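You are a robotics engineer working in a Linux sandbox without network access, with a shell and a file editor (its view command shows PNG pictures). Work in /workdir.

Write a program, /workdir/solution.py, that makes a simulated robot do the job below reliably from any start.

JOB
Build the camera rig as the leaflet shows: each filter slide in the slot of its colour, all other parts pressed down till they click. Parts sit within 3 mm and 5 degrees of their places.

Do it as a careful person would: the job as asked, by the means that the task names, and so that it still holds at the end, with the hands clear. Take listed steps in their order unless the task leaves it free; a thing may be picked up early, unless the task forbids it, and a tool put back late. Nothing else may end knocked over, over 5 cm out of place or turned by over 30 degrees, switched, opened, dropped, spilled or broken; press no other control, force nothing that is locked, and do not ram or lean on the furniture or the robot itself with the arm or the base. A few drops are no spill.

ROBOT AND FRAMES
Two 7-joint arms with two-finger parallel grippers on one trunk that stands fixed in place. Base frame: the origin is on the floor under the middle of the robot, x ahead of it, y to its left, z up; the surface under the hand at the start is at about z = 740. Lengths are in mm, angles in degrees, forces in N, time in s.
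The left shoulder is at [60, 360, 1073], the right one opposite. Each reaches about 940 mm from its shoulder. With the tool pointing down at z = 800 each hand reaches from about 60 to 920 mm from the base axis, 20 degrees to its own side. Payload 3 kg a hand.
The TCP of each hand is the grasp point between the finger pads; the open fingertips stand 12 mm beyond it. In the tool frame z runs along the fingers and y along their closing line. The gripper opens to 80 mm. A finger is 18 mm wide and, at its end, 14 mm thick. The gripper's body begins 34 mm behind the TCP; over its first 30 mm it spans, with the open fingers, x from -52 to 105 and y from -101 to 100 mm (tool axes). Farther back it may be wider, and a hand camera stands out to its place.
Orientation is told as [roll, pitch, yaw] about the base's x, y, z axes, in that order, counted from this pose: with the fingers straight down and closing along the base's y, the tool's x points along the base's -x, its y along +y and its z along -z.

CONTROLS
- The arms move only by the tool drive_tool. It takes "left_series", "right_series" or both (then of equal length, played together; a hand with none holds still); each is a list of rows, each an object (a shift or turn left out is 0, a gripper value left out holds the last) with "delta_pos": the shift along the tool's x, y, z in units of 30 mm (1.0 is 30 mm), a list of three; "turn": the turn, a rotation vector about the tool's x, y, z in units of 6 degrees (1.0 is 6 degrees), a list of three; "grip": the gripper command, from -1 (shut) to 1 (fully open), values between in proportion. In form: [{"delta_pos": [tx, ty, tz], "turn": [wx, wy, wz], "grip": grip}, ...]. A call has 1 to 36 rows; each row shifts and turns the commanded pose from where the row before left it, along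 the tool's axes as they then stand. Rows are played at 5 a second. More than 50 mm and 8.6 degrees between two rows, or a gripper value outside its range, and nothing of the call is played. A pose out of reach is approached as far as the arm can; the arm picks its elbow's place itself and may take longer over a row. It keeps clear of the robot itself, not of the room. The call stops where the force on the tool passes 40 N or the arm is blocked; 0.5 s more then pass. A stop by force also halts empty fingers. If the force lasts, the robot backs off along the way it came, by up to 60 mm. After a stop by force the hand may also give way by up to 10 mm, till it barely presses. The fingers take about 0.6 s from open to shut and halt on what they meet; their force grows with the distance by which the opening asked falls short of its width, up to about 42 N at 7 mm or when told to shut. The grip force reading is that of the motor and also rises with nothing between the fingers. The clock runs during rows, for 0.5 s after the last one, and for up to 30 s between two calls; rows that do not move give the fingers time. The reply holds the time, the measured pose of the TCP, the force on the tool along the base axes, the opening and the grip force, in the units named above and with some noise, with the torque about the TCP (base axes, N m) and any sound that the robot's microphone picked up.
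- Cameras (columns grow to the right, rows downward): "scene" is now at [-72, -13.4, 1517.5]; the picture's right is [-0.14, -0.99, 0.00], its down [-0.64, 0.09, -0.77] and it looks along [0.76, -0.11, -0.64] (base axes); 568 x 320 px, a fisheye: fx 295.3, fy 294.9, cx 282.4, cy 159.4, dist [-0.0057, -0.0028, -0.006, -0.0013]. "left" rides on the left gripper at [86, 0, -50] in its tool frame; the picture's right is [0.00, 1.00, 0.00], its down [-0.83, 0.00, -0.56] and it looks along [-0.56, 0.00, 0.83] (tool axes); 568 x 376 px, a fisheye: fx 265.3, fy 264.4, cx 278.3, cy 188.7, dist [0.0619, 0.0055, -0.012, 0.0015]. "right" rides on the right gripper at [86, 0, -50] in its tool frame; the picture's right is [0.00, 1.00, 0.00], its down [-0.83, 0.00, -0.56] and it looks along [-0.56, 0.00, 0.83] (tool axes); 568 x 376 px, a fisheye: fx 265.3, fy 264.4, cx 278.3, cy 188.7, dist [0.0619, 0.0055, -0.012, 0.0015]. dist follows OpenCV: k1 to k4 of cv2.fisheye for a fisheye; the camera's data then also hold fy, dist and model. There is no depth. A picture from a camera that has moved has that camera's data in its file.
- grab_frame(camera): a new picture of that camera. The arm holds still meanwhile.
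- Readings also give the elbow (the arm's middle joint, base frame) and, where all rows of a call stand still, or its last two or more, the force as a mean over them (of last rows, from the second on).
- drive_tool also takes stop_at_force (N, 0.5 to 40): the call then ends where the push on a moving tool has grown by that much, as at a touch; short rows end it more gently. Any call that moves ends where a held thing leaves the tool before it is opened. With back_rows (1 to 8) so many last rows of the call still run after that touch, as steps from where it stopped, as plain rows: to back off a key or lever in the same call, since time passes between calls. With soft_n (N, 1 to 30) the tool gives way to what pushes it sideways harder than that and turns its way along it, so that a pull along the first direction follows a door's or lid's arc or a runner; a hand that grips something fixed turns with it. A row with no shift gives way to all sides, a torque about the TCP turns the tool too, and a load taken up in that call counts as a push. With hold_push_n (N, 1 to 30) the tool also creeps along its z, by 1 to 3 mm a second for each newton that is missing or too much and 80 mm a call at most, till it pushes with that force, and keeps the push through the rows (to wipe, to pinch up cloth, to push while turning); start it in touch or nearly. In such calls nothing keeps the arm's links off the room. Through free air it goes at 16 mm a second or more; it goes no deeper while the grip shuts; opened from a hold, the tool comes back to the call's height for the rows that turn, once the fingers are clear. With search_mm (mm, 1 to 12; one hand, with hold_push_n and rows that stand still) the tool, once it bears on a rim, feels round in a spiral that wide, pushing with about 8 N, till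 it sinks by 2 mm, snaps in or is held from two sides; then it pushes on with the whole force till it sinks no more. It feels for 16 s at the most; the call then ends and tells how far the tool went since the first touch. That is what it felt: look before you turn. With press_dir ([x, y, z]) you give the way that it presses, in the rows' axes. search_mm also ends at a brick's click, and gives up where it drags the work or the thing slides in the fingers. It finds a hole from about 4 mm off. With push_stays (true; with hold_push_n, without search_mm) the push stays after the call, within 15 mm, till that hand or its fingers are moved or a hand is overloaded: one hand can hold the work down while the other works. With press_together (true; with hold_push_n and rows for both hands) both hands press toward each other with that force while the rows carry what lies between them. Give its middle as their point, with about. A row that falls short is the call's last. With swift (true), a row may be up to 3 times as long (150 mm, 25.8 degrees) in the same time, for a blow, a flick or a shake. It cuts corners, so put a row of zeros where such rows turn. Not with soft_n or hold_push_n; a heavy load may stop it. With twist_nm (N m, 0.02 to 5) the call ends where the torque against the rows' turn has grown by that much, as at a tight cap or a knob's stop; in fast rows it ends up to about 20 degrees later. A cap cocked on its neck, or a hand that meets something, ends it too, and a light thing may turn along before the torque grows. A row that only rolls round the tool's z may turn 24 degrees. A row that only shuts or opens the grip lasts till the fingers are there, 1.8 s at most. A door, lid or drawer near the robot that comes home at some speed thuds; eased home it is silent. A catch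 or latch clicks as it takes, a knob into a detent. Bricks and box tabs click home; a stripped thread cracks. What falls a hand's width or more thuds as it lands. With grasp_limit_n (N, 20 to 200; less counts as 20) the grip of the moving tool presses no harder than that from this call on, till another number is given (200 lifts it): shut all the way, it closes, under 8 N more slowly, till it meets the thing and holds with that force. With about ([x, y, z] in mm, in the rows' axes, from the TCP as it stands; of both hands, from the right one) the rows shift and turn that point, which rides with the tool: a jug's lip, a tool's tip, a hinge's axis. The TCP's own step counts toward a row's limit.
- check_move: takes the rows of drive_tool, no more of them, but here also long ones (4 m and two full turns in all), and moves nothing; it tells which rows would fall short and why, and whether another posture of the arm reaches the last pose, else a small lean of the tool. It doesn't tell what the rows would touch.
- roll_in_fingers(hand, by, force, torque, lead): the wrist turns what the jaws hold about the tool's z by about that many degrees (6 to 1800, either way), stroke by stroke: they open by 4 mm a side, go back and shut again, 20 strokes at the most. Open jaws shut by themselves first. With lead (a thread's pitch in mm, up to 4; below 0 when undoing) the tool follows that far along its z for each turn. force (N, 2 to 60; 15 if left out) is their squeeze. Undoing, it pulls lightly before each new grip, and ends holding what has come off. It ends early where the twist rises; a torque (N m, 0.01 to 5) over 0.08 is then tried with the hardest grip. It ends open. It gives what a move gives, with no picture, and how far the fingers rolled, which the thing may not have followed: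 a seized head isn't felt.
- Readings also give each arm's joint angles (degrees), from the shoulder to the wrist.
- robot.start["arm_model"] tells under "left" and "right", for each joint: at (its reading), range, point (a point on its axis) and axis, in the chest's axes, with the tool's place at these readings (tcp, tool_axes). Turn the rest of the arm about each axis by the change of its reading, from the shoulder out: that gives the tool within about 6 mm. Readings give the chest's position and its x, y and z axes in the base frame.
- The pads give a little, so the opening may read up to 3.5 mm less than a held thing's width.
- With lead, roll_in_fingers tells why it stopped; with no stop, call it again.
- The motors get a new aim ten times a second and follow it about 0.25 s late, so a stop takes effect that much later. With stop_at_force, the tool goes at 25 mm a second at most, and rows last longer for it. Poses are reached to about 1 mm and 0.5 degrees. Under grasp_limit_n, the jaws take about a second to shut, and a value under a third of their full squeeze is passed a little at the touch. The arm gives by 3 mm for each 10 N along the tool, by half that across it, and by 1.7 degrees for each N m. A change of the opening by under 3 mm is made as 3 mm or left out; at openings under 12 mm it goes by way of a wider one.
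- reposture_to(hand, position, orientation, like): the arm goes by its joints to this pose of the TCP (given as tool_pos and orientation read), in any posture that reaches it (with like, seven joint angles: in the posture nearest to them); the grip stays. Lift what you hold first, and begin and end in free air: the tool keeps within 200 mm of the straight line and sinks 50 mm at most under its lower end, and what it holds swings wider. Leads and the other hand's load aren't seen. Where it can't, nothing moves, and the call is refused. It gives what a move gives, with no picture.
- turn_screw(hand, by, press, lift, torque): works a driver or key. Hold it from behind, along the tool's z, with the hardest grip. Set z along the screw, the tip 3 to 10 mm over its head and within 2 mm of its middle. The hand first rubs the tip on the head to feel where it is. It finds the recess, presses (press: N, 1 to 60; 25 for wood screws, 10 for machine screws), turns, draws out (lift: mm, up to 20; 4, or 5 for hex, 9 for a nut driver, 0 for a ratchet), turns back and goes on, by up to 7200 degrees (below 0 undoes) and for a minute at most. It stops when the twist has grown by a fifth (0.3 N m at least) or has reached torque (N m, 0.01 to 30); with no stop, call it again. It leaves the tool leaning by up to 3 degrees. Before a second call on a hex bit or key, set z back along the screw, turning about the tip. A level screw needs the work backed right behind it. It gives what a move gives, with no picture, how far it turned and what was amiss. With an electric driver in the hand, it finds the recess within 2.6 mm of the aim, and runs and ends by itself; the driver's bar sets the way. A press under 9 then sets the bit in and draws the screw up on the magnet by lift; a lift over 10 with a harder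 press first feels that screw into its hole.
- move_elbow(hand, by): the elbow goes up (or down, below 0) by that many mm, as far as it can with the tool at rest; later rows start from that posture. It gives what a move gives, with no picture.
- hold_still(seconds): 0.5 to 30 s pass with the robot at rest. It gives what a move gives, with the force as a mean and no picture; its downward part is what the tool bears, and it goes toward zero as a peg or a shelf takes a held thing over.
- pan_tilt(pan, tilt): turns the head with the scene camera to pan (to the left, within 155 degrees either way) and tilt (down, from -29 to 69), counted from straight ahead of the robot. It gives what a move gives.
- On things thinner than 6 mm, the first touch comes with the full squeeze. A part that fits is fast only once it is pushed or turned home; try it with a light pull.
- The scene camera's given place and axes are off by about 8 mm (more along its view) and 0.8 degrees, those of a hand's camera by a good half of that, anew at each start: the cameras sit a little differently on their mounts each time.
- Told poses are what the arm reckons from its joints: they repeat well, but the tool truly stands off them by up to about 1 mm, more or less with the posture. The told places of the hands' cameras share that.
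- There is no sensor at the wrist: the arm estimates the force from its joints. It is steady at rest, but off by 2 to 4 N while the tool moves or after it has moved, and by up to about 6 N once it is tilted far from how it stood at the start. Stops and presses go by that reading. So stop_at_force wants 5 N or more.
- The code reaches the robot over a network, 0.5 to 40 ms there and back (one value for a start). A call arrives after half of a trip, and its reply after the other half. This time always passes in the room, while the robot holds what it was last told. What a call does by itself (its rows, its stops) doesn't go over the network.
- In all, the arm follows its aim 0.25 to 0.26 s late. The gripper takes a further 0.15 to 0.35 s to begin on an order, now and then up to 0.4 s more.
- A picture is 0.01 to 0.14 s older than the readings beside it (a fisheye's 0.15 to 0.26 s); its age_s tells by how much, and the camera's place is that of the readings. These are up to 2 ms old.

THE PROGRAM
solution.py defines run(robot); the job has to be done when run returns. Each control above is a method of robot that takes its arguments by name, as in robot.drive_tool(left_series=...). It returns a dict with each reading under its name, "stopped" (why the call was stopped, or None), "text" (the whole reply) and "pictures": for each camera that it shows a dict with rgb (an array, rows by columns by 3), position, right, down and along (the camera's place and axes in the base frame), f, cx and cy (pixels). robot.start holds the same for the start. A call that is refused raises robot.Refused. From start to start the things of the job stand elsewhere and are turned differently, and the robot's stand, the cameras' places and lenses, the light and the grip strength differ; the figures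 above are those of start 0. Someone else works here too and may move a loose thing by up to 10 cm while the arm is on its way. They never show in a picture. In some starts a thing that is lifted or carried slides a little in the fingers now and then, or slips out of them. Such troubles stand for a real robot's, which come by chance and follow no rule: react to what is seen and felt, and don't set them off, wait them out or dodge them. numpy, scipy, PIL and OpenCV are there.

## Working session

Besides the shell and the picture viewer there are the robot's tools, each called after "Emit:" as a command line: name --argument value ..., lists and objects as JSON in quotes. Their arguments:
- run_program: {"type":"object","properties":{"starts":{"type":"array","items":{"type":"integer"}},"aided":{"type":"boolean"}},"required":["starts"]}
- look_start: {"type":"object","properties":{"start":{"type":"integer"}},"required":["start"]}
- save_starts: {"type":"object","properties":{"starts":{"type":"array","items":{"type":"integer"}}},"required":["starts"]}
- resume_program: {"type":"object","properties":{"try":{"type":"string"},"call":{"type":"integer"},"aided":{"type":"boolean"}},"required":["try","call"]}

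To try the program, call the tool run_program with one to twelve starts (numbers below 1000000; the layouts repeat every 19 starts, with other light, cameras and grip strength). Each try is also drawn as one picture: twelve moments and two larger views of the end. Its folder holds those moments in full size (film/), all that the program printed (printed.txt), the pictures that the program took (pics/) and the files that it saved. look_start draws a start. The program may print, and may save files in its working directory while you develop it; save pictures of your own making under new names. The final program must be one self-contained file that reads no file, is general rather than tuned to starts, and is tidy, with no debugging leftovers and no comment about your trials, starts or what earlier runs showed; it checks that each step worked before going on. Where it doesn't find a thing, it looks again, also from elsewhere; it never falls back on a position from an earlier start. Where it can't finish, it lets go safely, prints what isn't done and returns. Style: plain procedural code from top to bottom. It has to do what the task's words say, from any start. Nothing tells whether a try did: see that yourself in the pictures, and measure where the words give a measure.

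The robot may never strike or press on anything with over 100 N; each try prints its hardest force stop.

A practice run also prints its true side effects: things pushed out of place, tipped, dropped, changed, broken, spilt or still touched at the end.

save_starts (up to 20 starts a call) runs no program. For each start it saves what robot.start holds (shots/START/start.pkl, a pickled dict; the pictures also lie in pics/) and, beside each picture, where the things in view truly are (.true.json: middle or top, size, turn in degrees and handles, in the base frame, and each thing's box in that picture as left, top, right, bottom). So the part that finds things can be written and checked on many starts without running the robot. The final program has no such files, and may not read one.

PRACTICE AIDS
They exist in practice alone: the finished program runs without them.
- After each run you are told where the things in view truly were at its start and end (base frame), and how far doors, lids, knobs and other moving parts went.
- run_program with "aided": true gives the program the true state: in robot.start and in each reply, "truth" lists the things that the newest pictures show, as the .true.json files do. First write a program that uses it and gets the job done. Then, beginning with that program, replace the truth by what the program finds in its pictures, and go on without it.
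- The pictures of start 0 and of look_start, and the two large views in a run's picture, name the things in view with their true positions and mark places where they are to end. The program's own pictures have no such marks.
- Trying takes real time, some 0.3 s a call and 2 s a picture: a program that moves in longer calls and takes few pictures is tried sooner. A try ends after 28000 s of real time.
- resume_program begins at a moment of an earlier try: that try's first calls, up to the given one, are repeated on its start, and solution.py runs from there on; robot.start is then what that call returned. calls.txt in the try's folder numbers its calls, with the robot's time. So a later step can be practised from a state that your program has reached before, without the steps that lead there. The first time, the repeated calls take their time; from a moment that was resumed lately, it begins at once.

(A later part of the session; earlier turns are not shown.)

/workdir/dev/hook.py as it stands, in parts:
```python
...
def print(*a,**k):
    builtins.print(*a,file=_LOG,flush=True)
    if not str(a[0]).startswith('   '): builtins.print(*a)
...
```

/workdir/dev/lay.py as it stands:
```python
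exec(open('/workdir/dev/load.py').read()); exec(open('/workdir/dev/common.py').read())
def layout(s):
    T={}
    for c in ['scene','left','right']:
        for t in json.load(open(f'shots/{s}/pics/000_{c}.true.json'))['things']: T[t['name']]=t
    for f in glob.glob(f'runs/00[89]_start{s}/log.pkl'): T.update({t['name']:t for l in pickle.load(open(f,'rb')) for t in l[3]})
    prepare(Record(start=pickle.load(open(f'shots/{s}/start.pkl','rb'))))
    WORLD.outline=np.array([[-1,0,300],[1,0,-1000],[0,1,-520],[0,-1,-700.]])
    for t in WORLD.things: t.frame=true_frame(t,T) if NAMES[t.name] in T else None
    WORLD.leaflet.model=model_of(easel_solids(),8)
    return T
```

View /workdir/runs/025_start89/film.png

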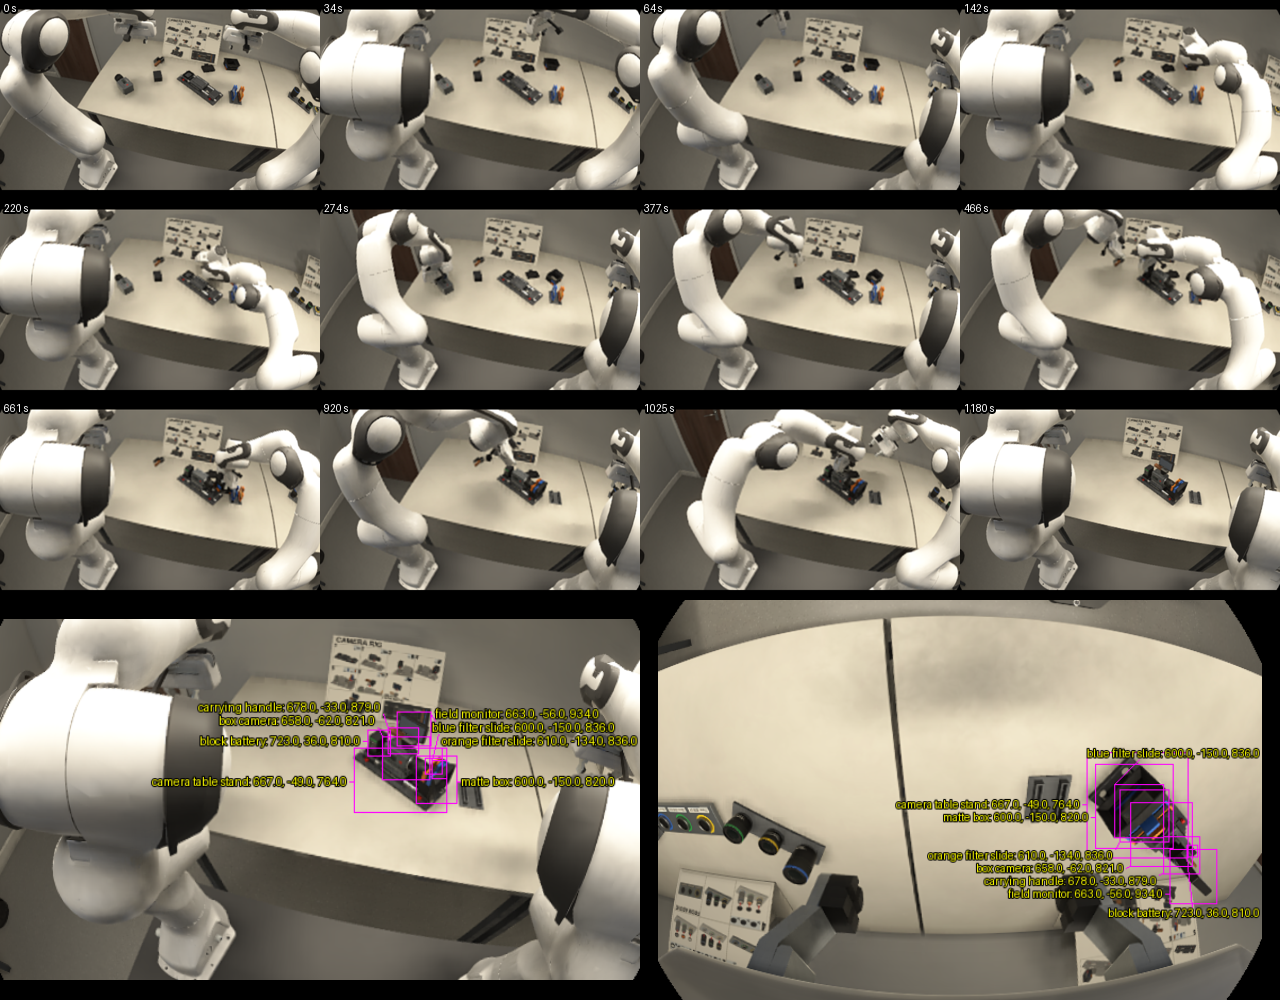

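Emit:
run_program --starts '[98,99,100,101,102,103,104,105,106,107,108,109]'

```text
start 98: the program ran to its end; ended at 851 s after 622 calls; force stops 0; side effects: none; picture: runs/026_start98/film.png
truly, at the start (base frame, mm): camera table stand middle [606.0, 27.0, 764.0], turned 42.0 degrees; orange filter slide middle [592.0, -422.0, 794.0], turned -59.0 degrees; blue filter slide middle [568.0, -381.0, 794.0], turned -59.0 degrees; box camera middle [523.0, 316.0, 768.0], turned 54.0 degrees; block battery middle [687.0, 386.0, 758.0], turned 48.0 degrees; matte box middle [475.0, -269.0, 767.0], turned -78.0 degrees; carrying handle middle [675.0, 233.0, 756.0], turned -154.0 degrees; field monitor middle [652.0, -178.0, 751.0], turned 5.0 degrees; slotted holder middle [580.0, -401.0, 750.0], turned -59.0 degrees
truly, at the end (base frame, mm): camera table stand middle [606.0, 27.0, 764.0], turned 42.0 degrees; orange filter slide middle [682.0, 96.0, 836.0], turned 42.0 degrees; blue filter slide middle [697.0, 108.0, 836.0], turned -138.0 degrees; box camera middle [617.0, 37.0, 821.0], turned 42.0 degrees; block battery middle [530.0, -41.0, 810.0], turned -138.0 degrees; matte box middle [695.0, 108.0, 820.0], turned 42.0 degrees; carrying handle middle [591.0, 14.0, 879.0], turned 42.0 degrees; field monitor middle [612.0, 33.0, 934.0], turned 42.0 degrees; slotted holder middle [580.0, -401.0, 750.0], turned -59.0 degrees
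The rig is built.

start 99: the program ran to its end; ended at 906 s after 633 calls; force stops 0; side effects: none; picture: runs/026_start99/film.png
truly, at the start (base frame, mm): camera table stand middle [616.0, -195.0, 764.0], turned -171.0 degrees; orange filter slide middle [623.0, -547.0, 794.0], turned -77.0 degrees; blue filter slide middle [612.0, -500.0, 794.0], turned -77.0 degrees; box camera middle [630.0, 153.0, 768.0], turned -155.0 degrees; block battery middle [781.0, 312.0, 758.0], turned -42.0 degrees; matte box middle [557.0, -365.0, 767.0], turned -135.0 degrees; carrying handle middle [638.0, -18.0, 756.0], turned 43.0 degrees; field monitor middle [882.0, -313.0, 751.0], turned -100.0 degrees; leaflet middle [919.0, 8.0, 873.0], turned -91.0 degrees; slotted holder middle [618.0, -524.0, 750.0], turned -77.0 degrees
truly, at the end (base frame, mm): camera table stand middle [616.0, -195.0, 764.0], turned -171.0 degrees; orange filter slide middle [514.0, -211.0, 836.0], turned 9.0 degrees; blue filter slide middle [495.0, -214.0, 836.0], turned 9.0 degrees; box camera middle [601.0, -197.0, 821.0], turned -171.0 degrees; block battery middle [716.0, -179.0, 810.0], turned -171.0 degrees; matte box middle [497.0, -214.0, 820.0], turned -171.0 degrees; carrying handle middle [635.0, -192.0, 879.0], turned -171.0 degrees; field monitor middle [608.0, -197.0, 934.0], turned -171.0 degrees; slotted holder middle [618.0, -524.0, 750.0], turned -77.0 degrees
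The rig is built.

start 100: the program ran to its end; ended at 804 s after 591 calls; force stops 0; side effects: none; picture: runs/026_start100/film.png
truly, at the start (base frame, mm): camera table stand middle [545.0, -57.0, 764.0], turned 174.0 degrees; orange filter slide middle [613.0, -518.0, 794.0], turned -100.0 degrees; blue filter slide middle [621.0, -471.0, 794.0], turned -100.0 degrees; box camera middle [625.0, 269.0, 768.0], turned -162.0 degrees; block battery middle [588.0, 142.0, 758.0], turned 41.0 degrees; matte box middle [461.0, -341.0, 784.0], turned -72.0 degrees; carrying handle middle [719.0, 138.0, 756.0], turned -17.0 degrees; field monitor middle [730.0, -292.0, 751.0], turned -135.0 degrees; slotted holder middle [617.0, -494.0, 750.0], turned -100.0 degrees
truly, at the end (base frame, mm): camera table stand middle [545.0, -57.0, 764.0], turned 174.0 degrees; orange filter slide middle [442.0, -46.0, 836.0], turned -6.0 degrees; blue filter slide middle [424.0, -43.0, 836.0], turned -6.0 degrees; box camera middle [530.0, -55.0, 821.0], turned 174.0 degrees; block battery middle [646.0, -68.0, 810.0], turned 174.0 degrees; matte box middle [425.0, -44.0, 820.0], turned 174.0 degrees; carrying handle middle [565.0, -59.0, 879.0], turned 174.0 degrees; field monitor middle [537.0, -56.0, 934.0], turned 174.0 degrees; slotted holder middle [617.0, -494.0, 750.0], turned -100.0 degrees
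the camera is not where it was; trying again
The rig is built.

start 101: the program ran to its end; ended at 903 s after 646 calls; force stops 0; side effects: none; picture: runs/026_start101/film.png
truly, at the start (base frame, mm): camera table stand middle [522.0, 258.0, 764.0], turned -137.0 degrees; orange filter slide middle [675.0, -360.0, 794.0], turned -66.0 degrees; blue filter slide middle [655.0, -316.0, 794.0], turned -66.0 degrees; box camera middle [740.0, 145.0, 768.0], turned 92.0 degrees; block battery middle [619.0, 511.0, 758.0], turned 101.0 degrees; matte box middle [566.0, -46.0, 767.0], turned 56.0 degrees; carrying handle middle [720.0, -45.0, 756.0], turned -139.0 degrees; field monitor middle [725.0, -191.0, 751.0], turned 92.0 degrees; slotted holder middle [665.0, -338.0, 750.0], turned -66.0 degrees; leaflet middle [914.0, 68.0, 873.0], turned -85.0 degrees
truly, at the end (base frame, mm): camera table stand middle [522.0, 258.0, 764.0], turned -137.0 degrees; orange filter slide middle [446.0, 188.0, 836.0], turned 43.0 degrees; blue filter slide middle [433.0, 176.0, 836.0], turned 43.0 degrees; box camera middle [511.0, 248.0, 821.0], turned -137.0 degrees; block battery middle [597.0, 327.0, 810.0], turned 43.0 degrees; matte box middle [434.0, 176.0, 820.0], turned -137.0 degrees; carrying handle middle [537.0, 271.0, 879.0], turned -137.0 degrees; field monitor middle [516.0, 252.0, 934.0], turned -137.0 degrees
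the camera has shifted in the fingers; trying again
the battery has left the fingers; trying again
The rig is built.

start 102: the program ran to its end; ended at 806 s after 590 calls; force stops 0; side effects: none; picture: runs/026_start102/film.png
truly, at the start (base frame, mm): camera table stand middle [531.0, -11.0, 764.0], turned 127.0 degrees; orange filter slide middle [677.0, -411.0, 794.0], turned -85.0 degrees; blue filter slide middle [673.0, -363.0, 794.0], turned -85.0 degrees; box camera middle [560.0, 289.0, 768.0], turned -135.0 degrees; block battery middle [761.0, 212.0, 758.0], turned 171.0 degrees; matte box middle [653.0, -241.0, 767.0], turned -104.0 degrees; carrying handle middle [759.0, 60.0, 756.0], turned -104.0 degrees; field monitor middle [783.0, -188.0, 751.0], turned 147.0 degrees; slotted holder middle [675.0, -387.0, 750.0], turned -85.0 degrees
truly, at the end (base frame, mm): camera table stand middle [531.0, -11.0, 764.0], turned 127.0 degrees; orange filter slide middle [469.0, 71.0, 836.0], turned -53.0 degrees; blue filter slide middle [457.0, 86.0, 836.0], turned -53.0 degrees; box camera middle [522.0, 1.0, 821.0], turned 127.0 degrees; block battery middle [592.0, -93.0, 810.0], turned 128.0 degrees; matte box middle [458.0, 85.0, 820.0], turned 127.0 degrees; carrying handle middle [543.0, -27.0, 879.0], turned 127.0 degrees; field monitor middle [526.0, -4.0, 934.0], turned 127.0 degrees
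the camera is not where it was; trying again
The rig is built.

start 103: the program ran to its end; ended at 839 s after 598 calls; force stops 0; side effects: none; picture: runs/026_start103/film.png
truly, at the start (base frame, mm): camera table stand middle [632.0, -9.0, 764.0], turned -91.0 degrees; orange filter slide middle [540.0, -532.0, 794.0], turned -65.0 degrees; blue filter slide middle [520.0, -488.0, 794.0], turned -65.0 degrees; box camera middle [489.0, 312.0, 768.0], turned -15.0 degrees; block battery middle [458.0, 2.0, 758.0], turned -17.0 degrees; matte box middle [569.0, -315.0, 767.0], turned 45.0 degrees; carrying handle middle [758.0, -83.0, 756.0], turned 48.0 degrees; field monitor middle [812.0, -415.0, 751.0], turned 67.0 degrees; slotted holder middle [530.0, -510.0, 750.0], turned -65.0 degrees; leaflet middle [924.0, -100.0, 873.0], turned -90.0 degrees
truly, at the end (base frame, mm): camera table stand middle [632.0, -9.0, 764.0], turned -91.0 degrees; orange filter slide middle [630.0, -111.0, 836.0], turned -91.0 degrees; blue filter slide middle [629.0, -130.0, 836.0], turned -91.0 degrees; box camera middle [631.0, -24.0, 821.0], turned -91.0 degrees; block battery middle [634.0, 93.0, 810.0], turned 89.0 degrees; matte box middle [629.0, -130.0, 820.0], turned -91.0 degrees; carrying handle middle [632.0, 11.0, 879.0], turned -91.0 degrees; field monitor middle [631.0, -17.0, 934.0], turned -91.0 degrees; slotted holder middle [530.0, -510.0, 750.0], turned -65.0 degrees
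the left arm is refused its way; trying again
The rig is built.

start 104: the program ran to its end; ended at 1079 s after 744 calls; force stops 0; side effects: none; picture: runs/026_start104/film.png
truly, at the start (base frame, mm): camera table stand middle [624.0, -23.0, 764.0], turned 117.0 degrees; orange filter slide middle [792.0, -411.0, 794.0], turned -56.0 degrees; blue filter slide middle [766.0, -371.0, 794.0], turned -56.0 degrees; box camera middle [505.0, 235.0, 768.0], turned 88.0 degrees; block battery middle [676.0, 344.0, 758.0], turned -112.0 degrees; matte box middle [471.0, -313.0, 767.0], turned -170.0 degrees; carrying handle middle [937.0, 315.0, 756.0], turned -115.0 degrees; field monitor middle [761.0, -265.0, 751.0], turned -179.0 degrees; slotted holder middle [779.0, -391.0, 750.0], turned -56.0 degrees; leaflet middle [974.0, 0.0, 873.0], turned -90.0 degrees
truly, at the end (base frame, mm): camera table stand middle [624.0, -23.0, 764.0], turned 117.0 degrees; orange filter slide middle [578.0, 69.0, 836.0], turned -64.0 degrees; blue filter slide middle [570.0, 86.0, 836.0], turned -63.0 degrees; box camera middle [617.0, -10.0, 821.0], turned 117.0 degrees; block battery middle [670.0, -114.0, 810.0], turned -63.0 degrees; matte box middle [570.0, 84.0, 820.0], turned 117.0 degrees; carrying handle middle [633.0, -41.0, 879.0], turned 117.0 degrees; field monitor middle [620.0, -16.0, 934.0], turned 117.0 degrees
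The rig is built.

start 105: the program ran to its end; ended at 873 s after 634 calls; force stops 0; side effects: none; picture: runs/026_start105/film.png
truly, at the start (base frame, mm): camera table stand middle [523.0, -61.0, 764.0], turned 159.0 degrees; orange filter slide middle [611.0, -598.0, 794.0], turned -98.0 degrees; blue filter slide middle [618.0, -550.0, 794.0], turned -98.0 degrees; box camera middle [722.0, 177.0, 768.0], turned 3.0 degrees; block battery middle [827.0, 64.0, 758.0], turned -2.0 degrees; matte box middle [396.0, -421.0, 767.0], turned -91.0 degrees; carrying handle middle [811.0, 293.0, 756.0], turned 115.0 degrees; field monitor middle [569.0, -283.0, 751.0], turned 38.0 degrees; leaflet middle [820.0, -215.0, 873.0], turned -92.0 degrees; slotted holder middle [615.0, -574.0, 750.0], turned -98.0 degrees
truly, at the end (base frame, mm): camera table stand middle [523.0, -61.0, 764.0], turned 159.0 degrees; orange filter slide middle [427.0, -24.0, 836.0], turned -21.0 degrees; blue filter slide middle [410.0, -17.0, 836.0], turned -21.0 degrees; box camera middle [509.0, -55.0, 821.0], turned 159.0 degrees; block battery middle [618.0, -98.0, 810.0], turned 159.0 degrees; matte box middle [410.0, -17.0, 820.0], turned 159.0 degrees; carrying handle middle [541.0, -68.0, 879.0], turned 159.0 degrees; field monitor middle [515.0, -58.0, 934.0], turned 159.0 degrees; slotted holder middle [615.0, -574.0, 750.0], turned -98.0 degrees
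The rig is built.

start 106: the program ran to its end; ended at 969 s after 683 calls; force stops 0; side effects: none; picture: runs/026_start106/film.png
truly, at the start (base frame, mm): camera table stand middle [643.0, -8.0, 764.0], turned -39.0 degrees; orange filter slide middle [745.0, -396.0, 794.0], turned -88.0 degrees; blue filter slide middle [743.0, -348.0, 794.0], turned -88.0 degrees; box camera middle [530.0, 373.0, 768.0], turned 165.0 degrees; block battery middle [431.0, 99.0, 758.0], turned 131.0 degrees; matte box middle [457.0, -265.0, 767.0], turned -56.0 degrees; carrying handle middle [682.0, 268.0, 756.0], turned 45.0 degrees; field monitor middle [516.0, -518.0, 751.0], turned -100.0 degrees; slotted holder middle [744.0, -372.0, 750.0], turned -88.0 degrees
truly, at the end (base frame, mm): camera table stand middle [643.0, -8.0, 764.0], turned -39.0 degrees; orange filter slide middle [722.0, -72.0, 836.0], turned -39.0 degrees; blue filter slide middle [737.0, -83.0, 836.0], turned -39.0 degrees; box camera middle [654.0, -17.0, 821.0], turned -38.0 degrees; block battery middle [563.0, 57.0, 810.0], turned 141.0 degrees; matte box middle [736.0, -83.0, 820.0], turned -39.0 degrees; carrying handle middle [627.0, 5.0, 879.0], turned -39.0 degrees; field monitor middle [649.0, -13.0, 934.0], turned -39.0 degrees
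the stand is not where it was; trying again
the stand is not where it was; trying again
the stand is not where it was; trying again
The rig is built.

start 107: the program ran to its end; ended at 818 s after 585 calls; force stops 0; side effects: none; picture: runs/026_start107/film.png
truly, at the start (base frame, mm): camera table stand middle [529.0, -86.0, 764.0], turned -45.0 degrees; orange filter slide middle [559.0, -439.0, 794.0], turned -78.0 degrees; blue filter slide middle [550.0, -392.0, 794.0], turned -78.0 degrees; box camera middle [604.0, 155.0, 768.0], turned 91.0 degrees; block battery middle [834.0, 295.0, 758.0], turned 66.0 degrees; matte box middle [574.0, -293.0, 784.0], turned -109.0 degrees; carrying handle middle [462.0, 256.0, 756.0], turned -96.0 degrees; field monitor middle [692.0, -433.0, 751.0], turned -3.0 degrees; slotted holder middle [554.0, -415.0, 750.0], turned -78.0 degrees; leaflet middle [843.0, 5.0, 873.0], turned -90.0 degrees
truly, at the end (base frame, mm): camera table stand middle [529.0, -86.0, 764.0], turned -45.0 degrees; orange filter slide middle [602.0, -157.0, 836.0], turned -45.0 degrees; blue filter slide middle [616.0, -171.0, 836.0], turned -45.0 degrees; box camera middle [540.0, -96.0, 821.0], turned -45.0 degrees; block battery middle [456.0, -14.0, 810.0], turned 135.0 degrees; matte box middle [615.0, -170.0, 820.0], turned -45.0 degrees; carrying handle middle [515.0, -72.0, 879.0], turned -45.0 degrees; field monitor middle [535.0, -91.0, 934.0], turned -45.0 degrees; slotted holder middle [554.0, -415.0, 750.0], turned -78.0 degrees
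truly, parts that move: light switch rocker turns from -7 (shut) to 7 (open) degrees: 7 at the start, 7 to 7 on the way, 7 at the end
The rig is built.

start 108: the program ran to its end; ended at 1004 s after 703 calls; force stops 0; side effects: none; picture: runs/026_start108/film.png
truly, at the start (base frame, mm): camera table stand middle [667.0, -49.0, 764.0], turned -124.0 degrees; orange filter slide middle [638.0, -313.0, 794.0], turned -87.0 degrees; blue filter slide middle [636.0, -265.0, 794.0], turned -87.0 degrees; box camera middle [562.0, 426.0, 768.0], turned 53.0 degrees; block battery middle [685.0, 232.0, 758.0], turned 23.0 degrees; matte box middle [953.0, -270.0, 767.0], turned 12.0 degrees; carrying handle middle [839.0, 269.0, 756.0], turned -24.0 degrees; field monitor middle [869.0, -93.0, 751.0], turned -64.0 degrees; slotted holder middle [637.0, -289.0, 750.0], turned -87.0 degrees
truly, at the end (base frame, mm): camera table stand middle [667.0, -49.0, 764.0], turned -124.0 degrees; orange filter slide middle [611.0, -135.0, 836.0], turned -123.0 degrees; blue filter slide middle [600.0, -151.0, 836.0], turned -123.0 degrees; box camera middle [658.0, -62.0, 821.0], turned -124.0 degrees; block battery middle [723.0, 36.0, 810.0], turned 56.0 degrees; matte box middle [600.0, -150.0, 820.0], turned -123.0 degrees; carrying handle middle [678.0, -33.0, 879.0], turned -123.0 degrees; field monitor middle [663.0, -56.0, 934.0], turned -124.0 degrees
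the orange slide has left the fingers; trying again
The rig is built.

start 109: the program ran to its end; ended at 911 s after 655 calls; force stops 0; side effects: none; picture: runs/026_start109/film.png
truly, at the start (base frame, mm): camera table stand middle [594.0, 128.0, 764.0], turned -170.0 degrees; orange filter slide middle [578.0, -434.0, 794.0], turned -118.0 degrees; blue filter slide middle [600.0, -391.0, 794.0], turned -118.0 degrees; box camera middle [670.0, 464.0, 768.0], turned 74.0 degrees; block battery middle [828.0, 393.0, 758.0], turned -24.0 degrees; matte box middle [597.0, -116.0, 767.0], turned -126.0 degrees; carrying handle middle [494.0, 336.0, 756.0], turned -100.0 degrees; field monitor middle [763.0, -98.0, 751.0], turned -23.0 degrees; slotted holder middle [589.0, -413.0, 750.0], turned -118.0 degrees; leaflet middle [942.0, -25.0, 873.0], turned -88.0 degrees
truly, at the end (base frame, mm): camera table stand middle [594.0, 128.0, 764.0], turned -170.0 degrees; orange filter slide middle [493.0, 111.0, 836.0], turned 10.0 degrees; blue filter slide middle [474.0, 108.0, 836.0], turned 10.0 degrees; box camera middle [579.0, 125.0, 821.0], turned -170.0 degrees; block battery middle [695.0, 145.0, 810.0], turned -170.0 degrees; matte box middle [475.0, 108.0, 820.0], turned -170.0 degrees; carrying handle middle [614.0, 131.0, 879.0], turned -171.0 degrees; field monitor middle [586.0, 127.0, 934.0], turned -171.0 degrees; slotted holder middle [589.0, -413.0, 750.0], turned -118.0 degrees
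the camera is not where it was; trying again
The rig is built.
```

```bash
cd /workdir; ls runs/026_start106; head -5 runs/026_start106/calls.txt | cut -c1-300; grep -c . runs/026_start106/calls.txt; grep -i -c "heard\|snap" runs/026_*/calls.txt; ls runs/026_start106/pics | wc -l; ls runs/026_start106/pics | tr '\n' ' ' | cut -c1-3000
```

```text
calls.txt
film
film.png
pics
printed.txt
solution.py
1 1.9 s reposture_to
2 3.6 s reposture_to
3 4.7 s reposture_to
4 5.8 s drive_tool
5 5.8 s grab_frame
682
runs/026_start100/calls.txt:0
runs/026_start101/calls.txt:0
runs/026_start102/calls.txt:0
runs/026_start103/calls.txt:0
runs/026_start104/calls.txt:0
runs/026_start105/calls.txt:0
runs/026_start106/calls.txt:0
runs/026_start107/calls.txt:0
runs/026_start108/calls.txt:0
runs/026_start109/calls.txt:0
runs/026_start98/calls.txt:0
runs/026_start99/calls.txt:0
270
000_left.json 000_left.png 000_right.json 000_right.png 000_scene.json 000_scene.png 006_left.json 006_left.png 010_left.json 010_left.png 014_left.json 014_left.png 019_left.json 019_left.png 025_right.json 025_right.png 030_right.json 030_right.png 033_right.json 033_right.png 038_right.json 038_right.png 044_right.json 044_right.png 049_right.json 049_right.png 054_right.json 054_right.png 062_left.json 062_left.png 066_left.json 066_left.png 071_left.json 071_left.png 077_left.json 077_left.png 082_left.json 082_left.png 088_left.json 088_left.png 090_left.json 090_left.png 096_left.json 096_left.png 103_left.json 103_left.png 110_right.json 110_right.png 112_right.json 112_right.png 124_right.json 124_right.png 132_right.json 132_right.png 141_left.json 141_left.png 146_left.json 146_left.png 154_right.json 154_right.png 162_left.json 162_left.png 167_left.json 167_left.png 175_right.json 175_right.png 184_left.json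 184_left.png 189_left.json 189_left.png 210_right.json 210_right.png 214_right.json 214_right.png 219_right.json 219_right.png 221_right.json 221_right.png 226_right.json 226_right.png 235_left.json 235_left.png 236_left.json 236_left.png 237_right.json 237_right.png 239_left.json 239_left.png 240_right.json 240_right.png 257_left.json 257_left.png 258_right.json 258_right.png 263_left.json 263_left.png 269_left.json 269_left.png 276_right.json 276_right.png 279_right.json 279_right.png 284_right.json 284_right.png 288_right.json 288_right.png 294_left.json 294_left.png 297_left.json 297_left.png 304_left.json 304_left.png 314_right.json 314_right.png 315_left.json 315_left.png 316_right.json 316_right.png 318_left.json 318_left.png 319_right.json 319_right.png 329_left.json 329_left.png 330_right.json 330_right.png 333_left.json 333_left.png 334_right.json 334_right.png 353_left.json 353_left.png 354_right.json 354_right.png 363_right.json 363_right.png 367_right.json 367_right.png 376_left.json 376_left.png 378_left.json 378_left.png 383_left.json 383_left.png 391_left.json 391_left.png 398_right.json 398_right.png 400_right.json 400_right.png 408_right.json 408_right.png 420_left.json 420_left.png 421_left.json 421_left.png 422_right.json 422_right.png 424_left.json 424_left.png 425_right.json 425_right.png 444_left.json 444_left.png 445_right.json 445_right.png 451_right.json 451_right.png 457_right.json 457_right.png 461_right.json 461_right.png 463_right.json 463_right.png 468_right.json 468_right.png 475_left.json 475_left.png 476_left.json 476_left.png 477_right.json 477_right.png 479_left.json 479_left.png 480_right.json 480_right.png 511_left.json 511_left.png 512_right.json 512_right.png 521_right.json 521_right.png 525_right.json 525_right.png 529_right.json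 529_right.png 531_right.json 531_right.png 536_right.json 536_right.png 545_left.json 545_left.png 546_left.json 546_left.png 547_right.json 547_right.png 549_left.json 549_left.png 550_right.json 550_right.png 581_left.json 581_left.png 582_right.json 582_right.p
```

```bash
cd /workdir; cat > /tmp/ends.py <<'EOF'
import numpy as np,sys
# stand x,y,yaw ; orange, blue, camera, battery, matte, handle, monitor: x,y,z,yaw
E={
98:[(606,27,42),(682,96,836,42),(697,108,836,-138),(617,37,821,42),(530,-41,810,-138),(695,108,820,42),(591,14,879,42),(612,33,934,42)],
99:[(616,-195,-171),(514,-211,836,9),(495,-214,836,9),(601,-197,821,-171),(716,-179,810,-171),(497,-214,820,-171),(635,-192,879,-171),(608,-197,934,-171)],
100:[(545,-57,174),(442,-46,836,-6),(424,-43,836,-6),(530,-55,821,174),(646,-68,810,174),(425,-44,820,174),(565,-59,879,174),(537,-56,934,174)],
101:[(522,258,-137),(446,188,836,43),(433,176,836,43),(511,248,821,-137),(597,327,810,43),(434,176,820,-137),(537,271,879,-137),(516,252,934,-137)],
102:[(531,-11,127),(469,71,836,-53),(457,86,836,-53),(522,1,821,127),(592,-93,810,128),(458,85,820,127),(543,-27,879,127),(526,-4,934,127)],
103:[(632,-9,-91),(630,-111,836,-91),(629,-130,836,-91),(631,-24,821,-91),(634,93,810,89),(629,-130,820,-91),(632,11,879,-91),(631,-17,934,-91)],
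104:[(624,-23,117),(578,69,836,-64),(570,86,836,-63),(617,-10,821,117),(670,-114,810,-63),(570,84,820,117),(633,-41,879,117),(620,-16,934,117)],
105:[(523,-61,159),(427,-24,836,-21),(410,-17,836,-21),(509,-55,821,159),(618,-98,810,159),(410,-17,820,159),(541,-68,879,159),(515,-58,934,159)],
106:[(643,-8,-39),(722,-72,836,-39),(737,-83,836,-39),(654,-17,821,-38),(563,57,810,141),(736,-83,820,-39),(627,5,879,-39),(649,-13,934,-39)],
107:[(529,-86,-45),(602,-157,836,-45),(616,-171,836,-45),(540,-96,821,-45),(456,-14,810,135),(615,-170,820,-45),(515,-72,879,-45),(535,-91,934,-45)],
108:[(667,-49,-124),(611,-135,836,-123),(600,-151,836,-123),(658,-62,821,-124),(723,36,810,56),(600,-150,820,-123),(678,-33,879,-123),(663,-56,934,-124)],
109:[(594,128,-170),(493,111,836,10),(474,108,836,10),(579,125,821,-170),(695,145,810,-170),(475,108,820,-170),(614,131,879,-171),(586,127,934,-171)],
}
W=np.array([(102.7,0,836),(121.7,0,836),(15,0,821),(-102,0,810),(121,0,820),(-20,0,879),(8,0,934)])
for k,v in E.items():
    x,y,a=v[0]; c,s=np.cos(np.radians(a)),np.sin(np.radians(a)); P=np.array(v[1:],float)
    L=np.c_[(P[:,0]-x)*c+(P[:,1]-y)*s,-(P[:,0]-x)*s+(P[:,1]-y)*c,P[:,2]]
    half=np.array([180,180,360,180,360,360,360])
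    print(k,'max off %.1f mm'%np.linalg.norm(L-W,axis=1).max(),'max turn %.0f deg'%np.abs((P[:,3]-a+half/2)%half-half/2).max())
EOF
python3 /tmp/ends.py
```

```text
98 max off 0.9 mm max turn 0 deg
99 max off 0.8 mm max turn 0 deg
100 max off 1.3 mm max turn 0 deg
101 max off 1.0 mm max turn 0 deg
102 max off 0.8 mm max turn 1 deg
103 max off 1.1 mm max turn 0 deg
104 max off 1.4 mm max turn 1 deg
105 max off 0.7 mm max turn 0 deg
106 max off 1.7 mm max turn 1 deg
107 max off 1.7 mm max turn 0 deg
108 max off 1.7 mm max turn 1 deg
109 max off 1.1 mm max turn 1 deg
```

View /workdir/runs/026_start106/film.png

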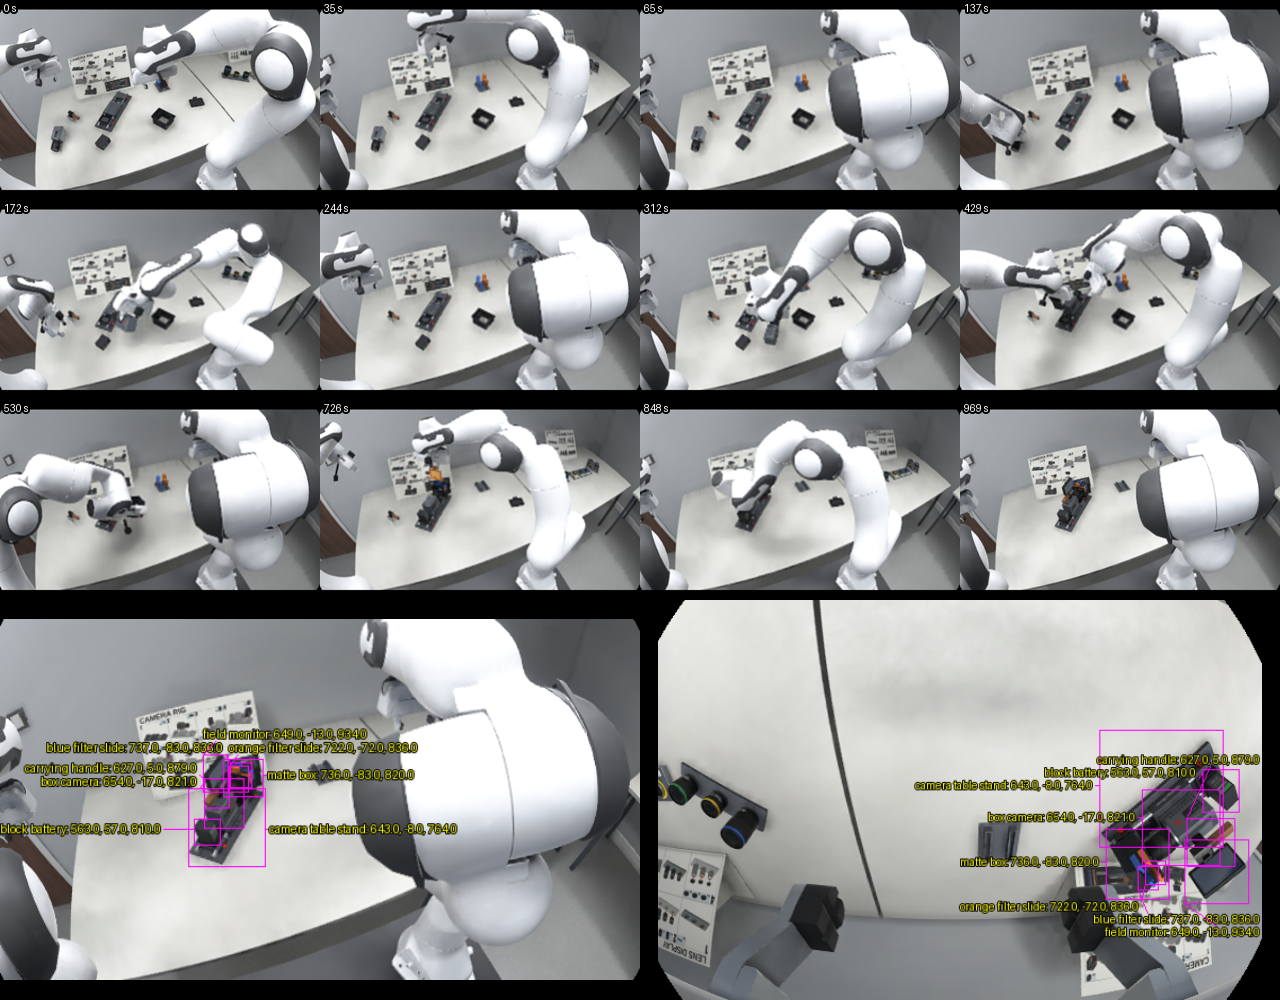

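```bash
cd /workdir; sed -n '120,195p' runs/026_start106/calls.txt | awk '{printf "%s:%s ",$1,substr($4,1,4)}'; python3 - <<'EOF'
import cv2,numpy as np
p='/workdir/runs/026_start106/pics/'
n=['124_right','132_right','141_left','154_right','175_right','184_left','236_left','237_right','235_left']
im=[cv2.putText(cv2.imread(p+x+'.png'),x,(5,368),0,0.6,(0,255,255),2) for x in n]
cv2.imwrite('/tmp/s106.jpg',np.vstack([np.hstack(im[i:i+3]) for i in (0,3,6)]))
EOF
```

```text
120:repo 121:repo 122:driv 123:grab 124:repo 125:repo 126:repo 127:repo 128:repo 129:driv 130:grab 131:driv 132:repo 133:repo 134:repo 135:repo 136:driv 137:grab 138:repo 139:repo 140:repo 141:driv 142:grab 143:repo 144:repo 145:repo 146:repo 147:repo 148:driv 149:grab 150:driv 151:repo 152:repo 153:repo 154:repo 155:repo 156:driv 157:grab 158:repo 159:repo 160:repo 161:driv 162:grab 163:repo 164:repo 165:repo 166:repo 167:repo 168:repo 169:driv 170:driv 171:driv 172:driv 173:driv 174:driv 175:driv 176:driv 177:driv 178:repo 179:repo 180:driv 181:grab 182:repo 183:repo 184:driv 185:grab 186:repo 187:driv 188:driv 189:grab 190:driv 191:grab 192:driv 193:driv 194:driv 195:driv 
```

View /tmp/s106.jpg

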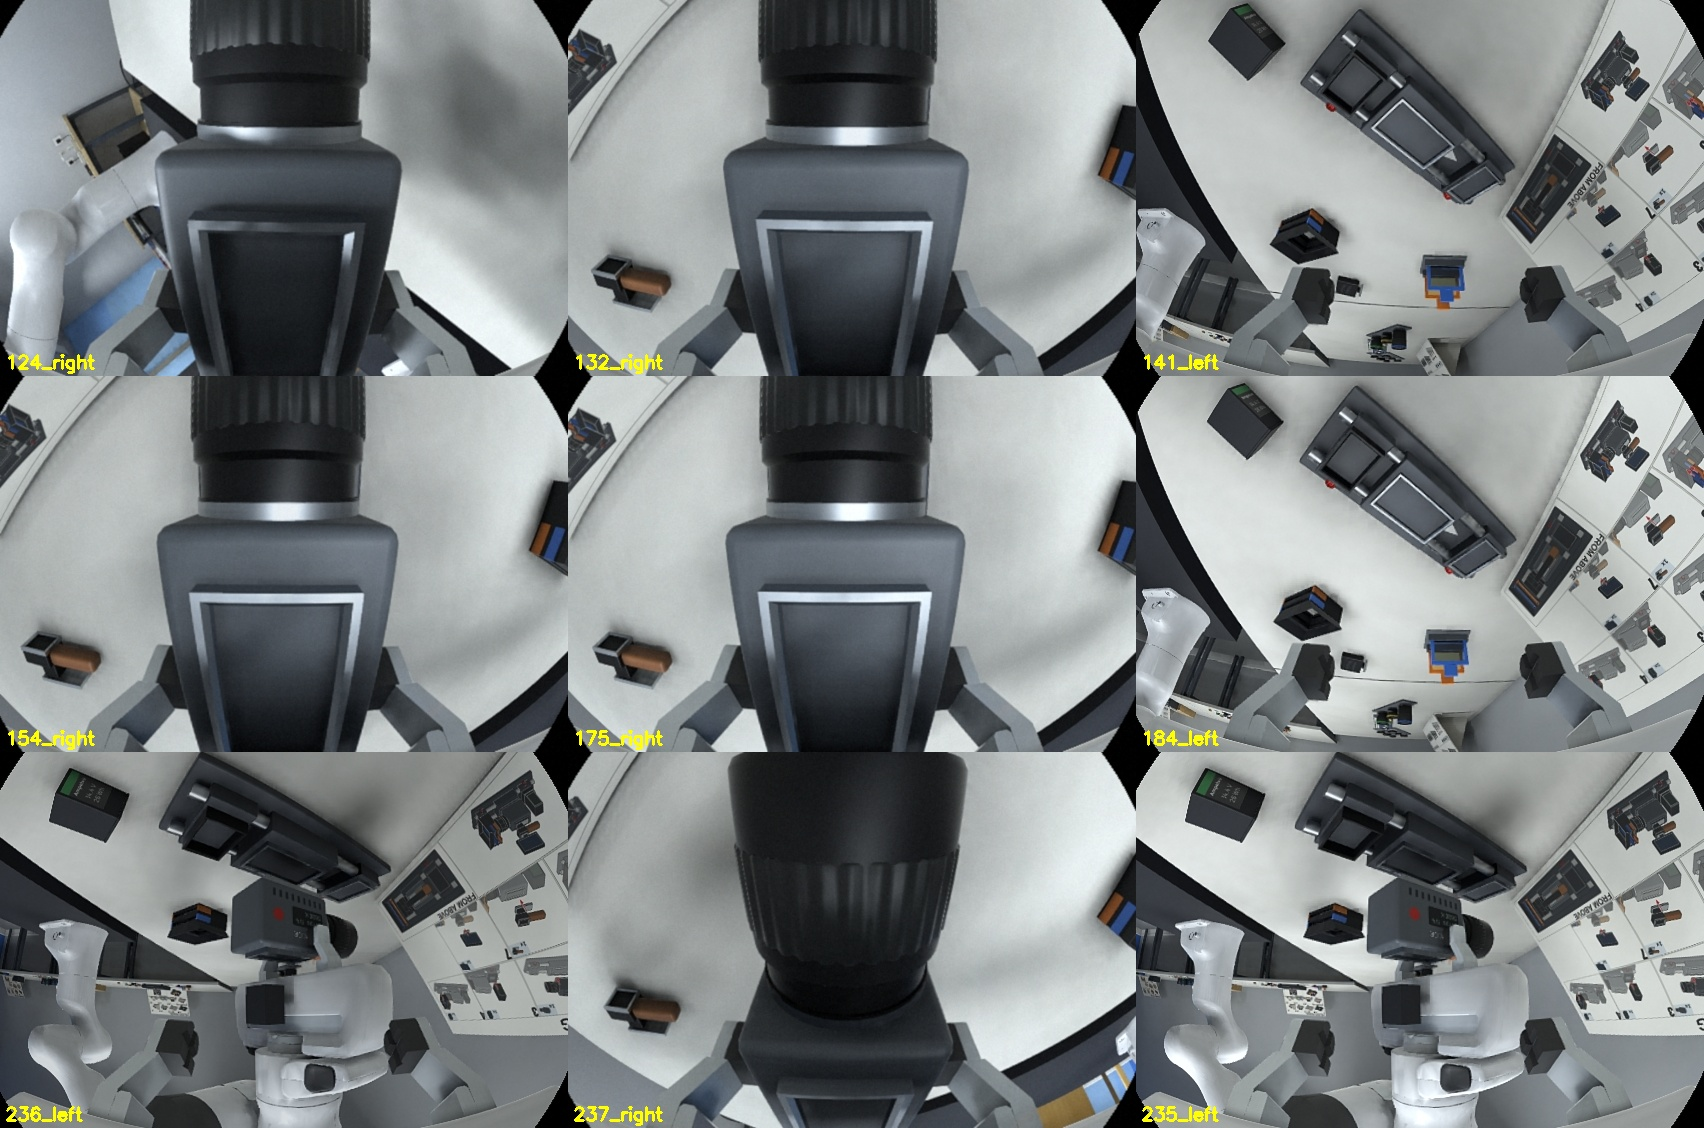

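```bash
cd /workdir; python3 - <<'EOF'
import os
for r in ('026_start106','026_start103'):
    p='/workdir/runs/%s/'%r
    g=[(int(l.split()[0]),l.split()[1]) for l in open(p+'calls.txt') if 'grab_frame' in l]
    pics=sorted(f[:-4] for f in os.listdir(p+'pics') if f.endswith('png') and not f.startswith('000'))
    last=None
    print(r,len(g),len(pics))
    for (n,t),q in zip(g,pics):
        d=int(q[:3])-n
        if d!=last: print('  call',n,'t',t,q,'gap',d)
        last=d
EOF
grep -c REFUSED runs/02[2-5]_*/log.txt | grep -v ":0"; grep -h REFUSED runs/025_*/log.txt | cut -c1-330 | head -20; grep -c "stand is not where" runs/02[2-5]_*/log.txt | grep -v ":0"
```

```text
026_start106 132 132
  call 5 t 5.8 006_left gap 1
  call 12 t 14.1 014_left gap 2
  call 16 t 18.7 019_left gap 3
  call 21 t 25.6 025_right gap 4
  call 25 t 31.3 030_right gap 5
  call 32 t 38.2 038_right gap 6
  call 37 t 50.3 044_right gap 7
  call 41 t 54.9 049_right gap 8
  call 45 t 59.8 054_right gap 9
  call 51 t 70.8 062_left gap 11
  call 59 t 80.4 071_left gap 12
  call 64 t 117.0 077_left gap 13
  call 68 t 122.2 082_left gap 14
  call 73 t 133.3 088_left gap 15
  call 80 t 141.4 096_left gap 16
  call 86 t 152.0 103_left gap 17
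  call 92 t 159.6 110_right gap 18
  call 104 t 175.1 124_right gap 20
  call 111 t 193.5 132_right gap 21
  call 118 t 206.3 141_left gap 23
  call 130 t 225.3 154_right gap 24
  call 137 t 234.1 162_left gap 25
  call 149 t 251.8 175_right gap 26
  call 157 t 262.9 184_left gap 27
  call 181 t 301.9 210_right gap 29
  call 189 t 314.4 219_right gap 30
  call 204 t 334.1 235_left gap 31
  call 225 t 354.6 257_left gap 32
  call 236 t 370.2 269_left gap 33
  call 245 t 385.5 279_right gap 34
  call 262 t 407.4 297_left gap 35
  call 278 t 430.6 314_right gap 36
  call 296 t 452.1 333_left gap 37
  call 325 t 487.8 363_right gap 38
  call 337 t 508.6 376_left gap 39
  call 351 t 531.0 391_left gap 40
  call 378 t 577.9 420_left gap 42
  call 401 t 603.7 444_left gap 43
  call 413 t 620.4 457_right gap 44
  call 466 t 684.0 511_left gap 45
  call 475 t 698.8 521_right gap 46
  call 498 t 730.2 545_left gap 47
  call 533 t 768.9 581_left gap 48
  call 560 t 806.1 609_left gap 49
  call 601 t 859.1 651_right gap 50
  call 629 t 897.2 680_right gap 51
  call 677 t 959.6 729_left gap 52
026_start103 118 118
  call 4 t 5.1 005_left gap 1
  call 11 t 11.8 013_left gap 2
  call 15 t 16.4 018_left gap 3
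  call 20 t 22.8 024_right gap 4
  call 24 t 27.2 029_right gap 5
  call 31 t 34.3 037_right gap 6
  call 36 t 46.7 043_right gap 7
  call 40 t 51.3 048_right gap 8
  call 44 t 56.2 053_right gap 9
  call 50 t 67.1 061_left gap 11
  call 58 t 76.7 070_left gap 12
  call 63 t 113.8 076_left gap 13
  call 68 t 120.5 082_left gap 14
  call 73 t 129.9 088_left gap 15
  call 80 t 138.3 096_left gap 16
  call 85 t 144.4 102_left gap 17
  call 91 t 151.9 109_right gap 18
  call 101 t 165.2 120_right gap 19
  call 110 t 181.4 131_left gap 21
  call 133 t 204.9 156_left gap 23
  call 140 t 216.0 164_left gap 24
  call 144 t 221.1 169_left gap 25
  call 155 t 236.5 181_left gap 26
  call 164 t 251.0 191_right gap 27
  call 187 t 275.7 216_left gap 29
  call 201 t 296.6 231_right gap 30
  call 207 t 307.5 238_right gap 31
  call 218 t 327.1 250_right gap 32
  call 234 t 348.6 267_left gap 33
  call 243 t 362.4 277_right gap 34
  call 267 t 389.5 302_left gap 35
  call 276 t 404.1 312_right gap 36
  call 293 t 425.9 330_right gap 37
  call 338 t 479.8 377_left gap 39
  call 352 t 499.3 392_right gap 40
  call 372 t 528.3 413_left gap 41
  call 406 t 565.8 448_left gap 42
  call 415 t 580.0 458_right gap 43
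  call 439 t 622.4 483_right gap 44
  call 460 t 651.1 505_left gap 45
  call 484 t 682.9 530_left gap 46
  call 515 t 721.5 562_right gap 47
  call 543 t 761.9 591_left gap 48
  call 565 t 801.0 619_right gap 54
runs/022_start41/log.txt:1
runs/022_start42/log.txt:1
runs/022_start57/log.txt:1
runs/023_start56/log.txt:1
runs/023_start66/log.txt:3
runs/024_start67/log.txt:5
runs/024_start73/log.txt:12
runs/024_start75/log.txt:1
runs/024_start78/log.txt:1
runs/025_start93/log.txt:1
runs/025_start94/log.txt:1
runs/025_start97/log.txt:1
   #162 REFUSED it found no way there; nothing moved left [ -30.8    1.    78.   163.9 -153.5   84.4  -65.6] -> [ -13.6   44.7   80.9  134.7 -110.5   89.9  -48. ] other [-54.6 -37.   32.3 140.7  19.6  72.9 -33.8]
   #528 REFUSED it found no way there; nothing moved left [ -6.1  69.   73.   97.9 107.3 -22.5  77.6] -> [  8.8  44.4  46.1 106.   66.9  18.1  66.8] other [-59.2 -39.1  35.9 140.7  22.6  73.8 -36.2]
   #463 REFUSED it found no way there; nothing moved left [   1.7   17.1   80.6  143.5  -96.4   86.7 -160. ] -> [  24.     5.4  100.1  130.5  -73.   113.5 -140.9] other [ -54.7    3.3   71.1  147.8   75.    67.1 -138.1]
```

```bash
cd /workdir; cp solution.py final_026.py; cat dev/load.py; sed -n 1,60p dev/replay.py; sed -n '100,113p' runs/026_start106/calls.txt; echo; sed -n '556,566p' runs/026_start103/calls.txt; echo; for r in runs/02[2-5]_*; do n=$(grep -c "track [lr] stand" $r/log.txt); [ $n -gt 0 ] && echo $r $n; done
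```

```text
import sys,pickle,time,glob,json,os; sys.path.insert(0,'/workdir/dev')
_src=''.join(open(f).read() for f in sorted(glob.glob('/workdir/src/*.py')))
open('/tmp/joined.py','w').write(_src)
exec(compile(_src,'/tmp/joined.py','exec'))
np.set_printoptions(precision=2,suppress=True,linewidth=200)
exec(open('/workdir/dev/lay.py').read())
import re
def views_of(run,lo,hi):
    out=[]
    ns=[int(l.split()[0]) for l in open(f'runs/{run}/calls.txt') if 'grab_frame' in l]
    fs=sorted([f for f in glob.glob(f'runs/{run}/pics/*.json') if '/000_' not in f and 'true' not in f],key=lambda f:int(os.path.basename(f).split('_')[0]))
    for n,f in zip(ns,fs):
        hand=os.path.basename(f)[:-5].split('_')[1]
        if not lo<=n<=hi: continue
        p=json.load(open(f)); p['rgb']=cv2.imread(f[:-4]+'png')[:,:,::-1]
        st=dict(WORLD.state)
        R=Rotation.from_matrix(np.array([p['right'],p['down'],p['along']]).T@np.array([[0,1,0],[-.829,0,-.559],[-.559,0,.829]])).as_matrix()
        for h in HANDS:
            tool=pose(np.array(p['position'])-R@LENS,R) if h==hand else pose([430,SHOULDERS[h][1]*1.3,1120],DOWNWARD)
            st[h+'_tool_pos']=tool[:3,3]; st[h+'_orientation']=Rotation.from_matrix(tool[:3,:3]@DOWNWARD).as_euler('xyz',degrees=True); st[h+'_grip_width']=80
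            if h!=hand:
                j=postures(h,tool); st[h+'_joint angles']=j[strain(h,j).argmin()]
        WORLD.state=st
        v=view_of(p,hand); v.n=n; out.append(v)
    return out
def mounts_of(run):
    l=[l for l in open(f'runs/{run}/log.txt') if 'calib' in l][0]
    a=re.findall(r'\[(.*?)\]',l)[-2:]
    WORLD.mounts={h:np.array(x.split(),float) for h,x in zip(HANDS,a)}
_find=find
def find(thing,views,places,*a):
    return _find(thing,views,places,*a)
100 170.6 s reposture_to
101 172.2 s reposture_to
102 173.6 s reposture_to
103 175.1 s reposture_to
104 175.1 s grab_frame
105 184.1 s reposture_to
106 185.5 s reposture_to
107 187.6 s reposture_to
108 189.5 s reposture_to
109 191.3 s reposture_to
110 193.2 s drive_tool
111 193.5 s grab_frame
112 194.5 s drive_tool
113 197.2 s reposture_to

556 786.9 s reposture_to
557 789.3 s reposture_to
558 791.2 s reposture_to
559 793.4 s reposture_to
560 794.5 s drive_tool
561 796.6 s reposture_to
562 798.3 s reposture_to
563 799.9 s drive_tool
564 801.0 s drive_tool
565 801.0 s grab_frame
566 801.1 s grab_frame

runs/022_start42 3
runs/022_start46 3
runs/022_start49 3
runs/024_start68 3
```

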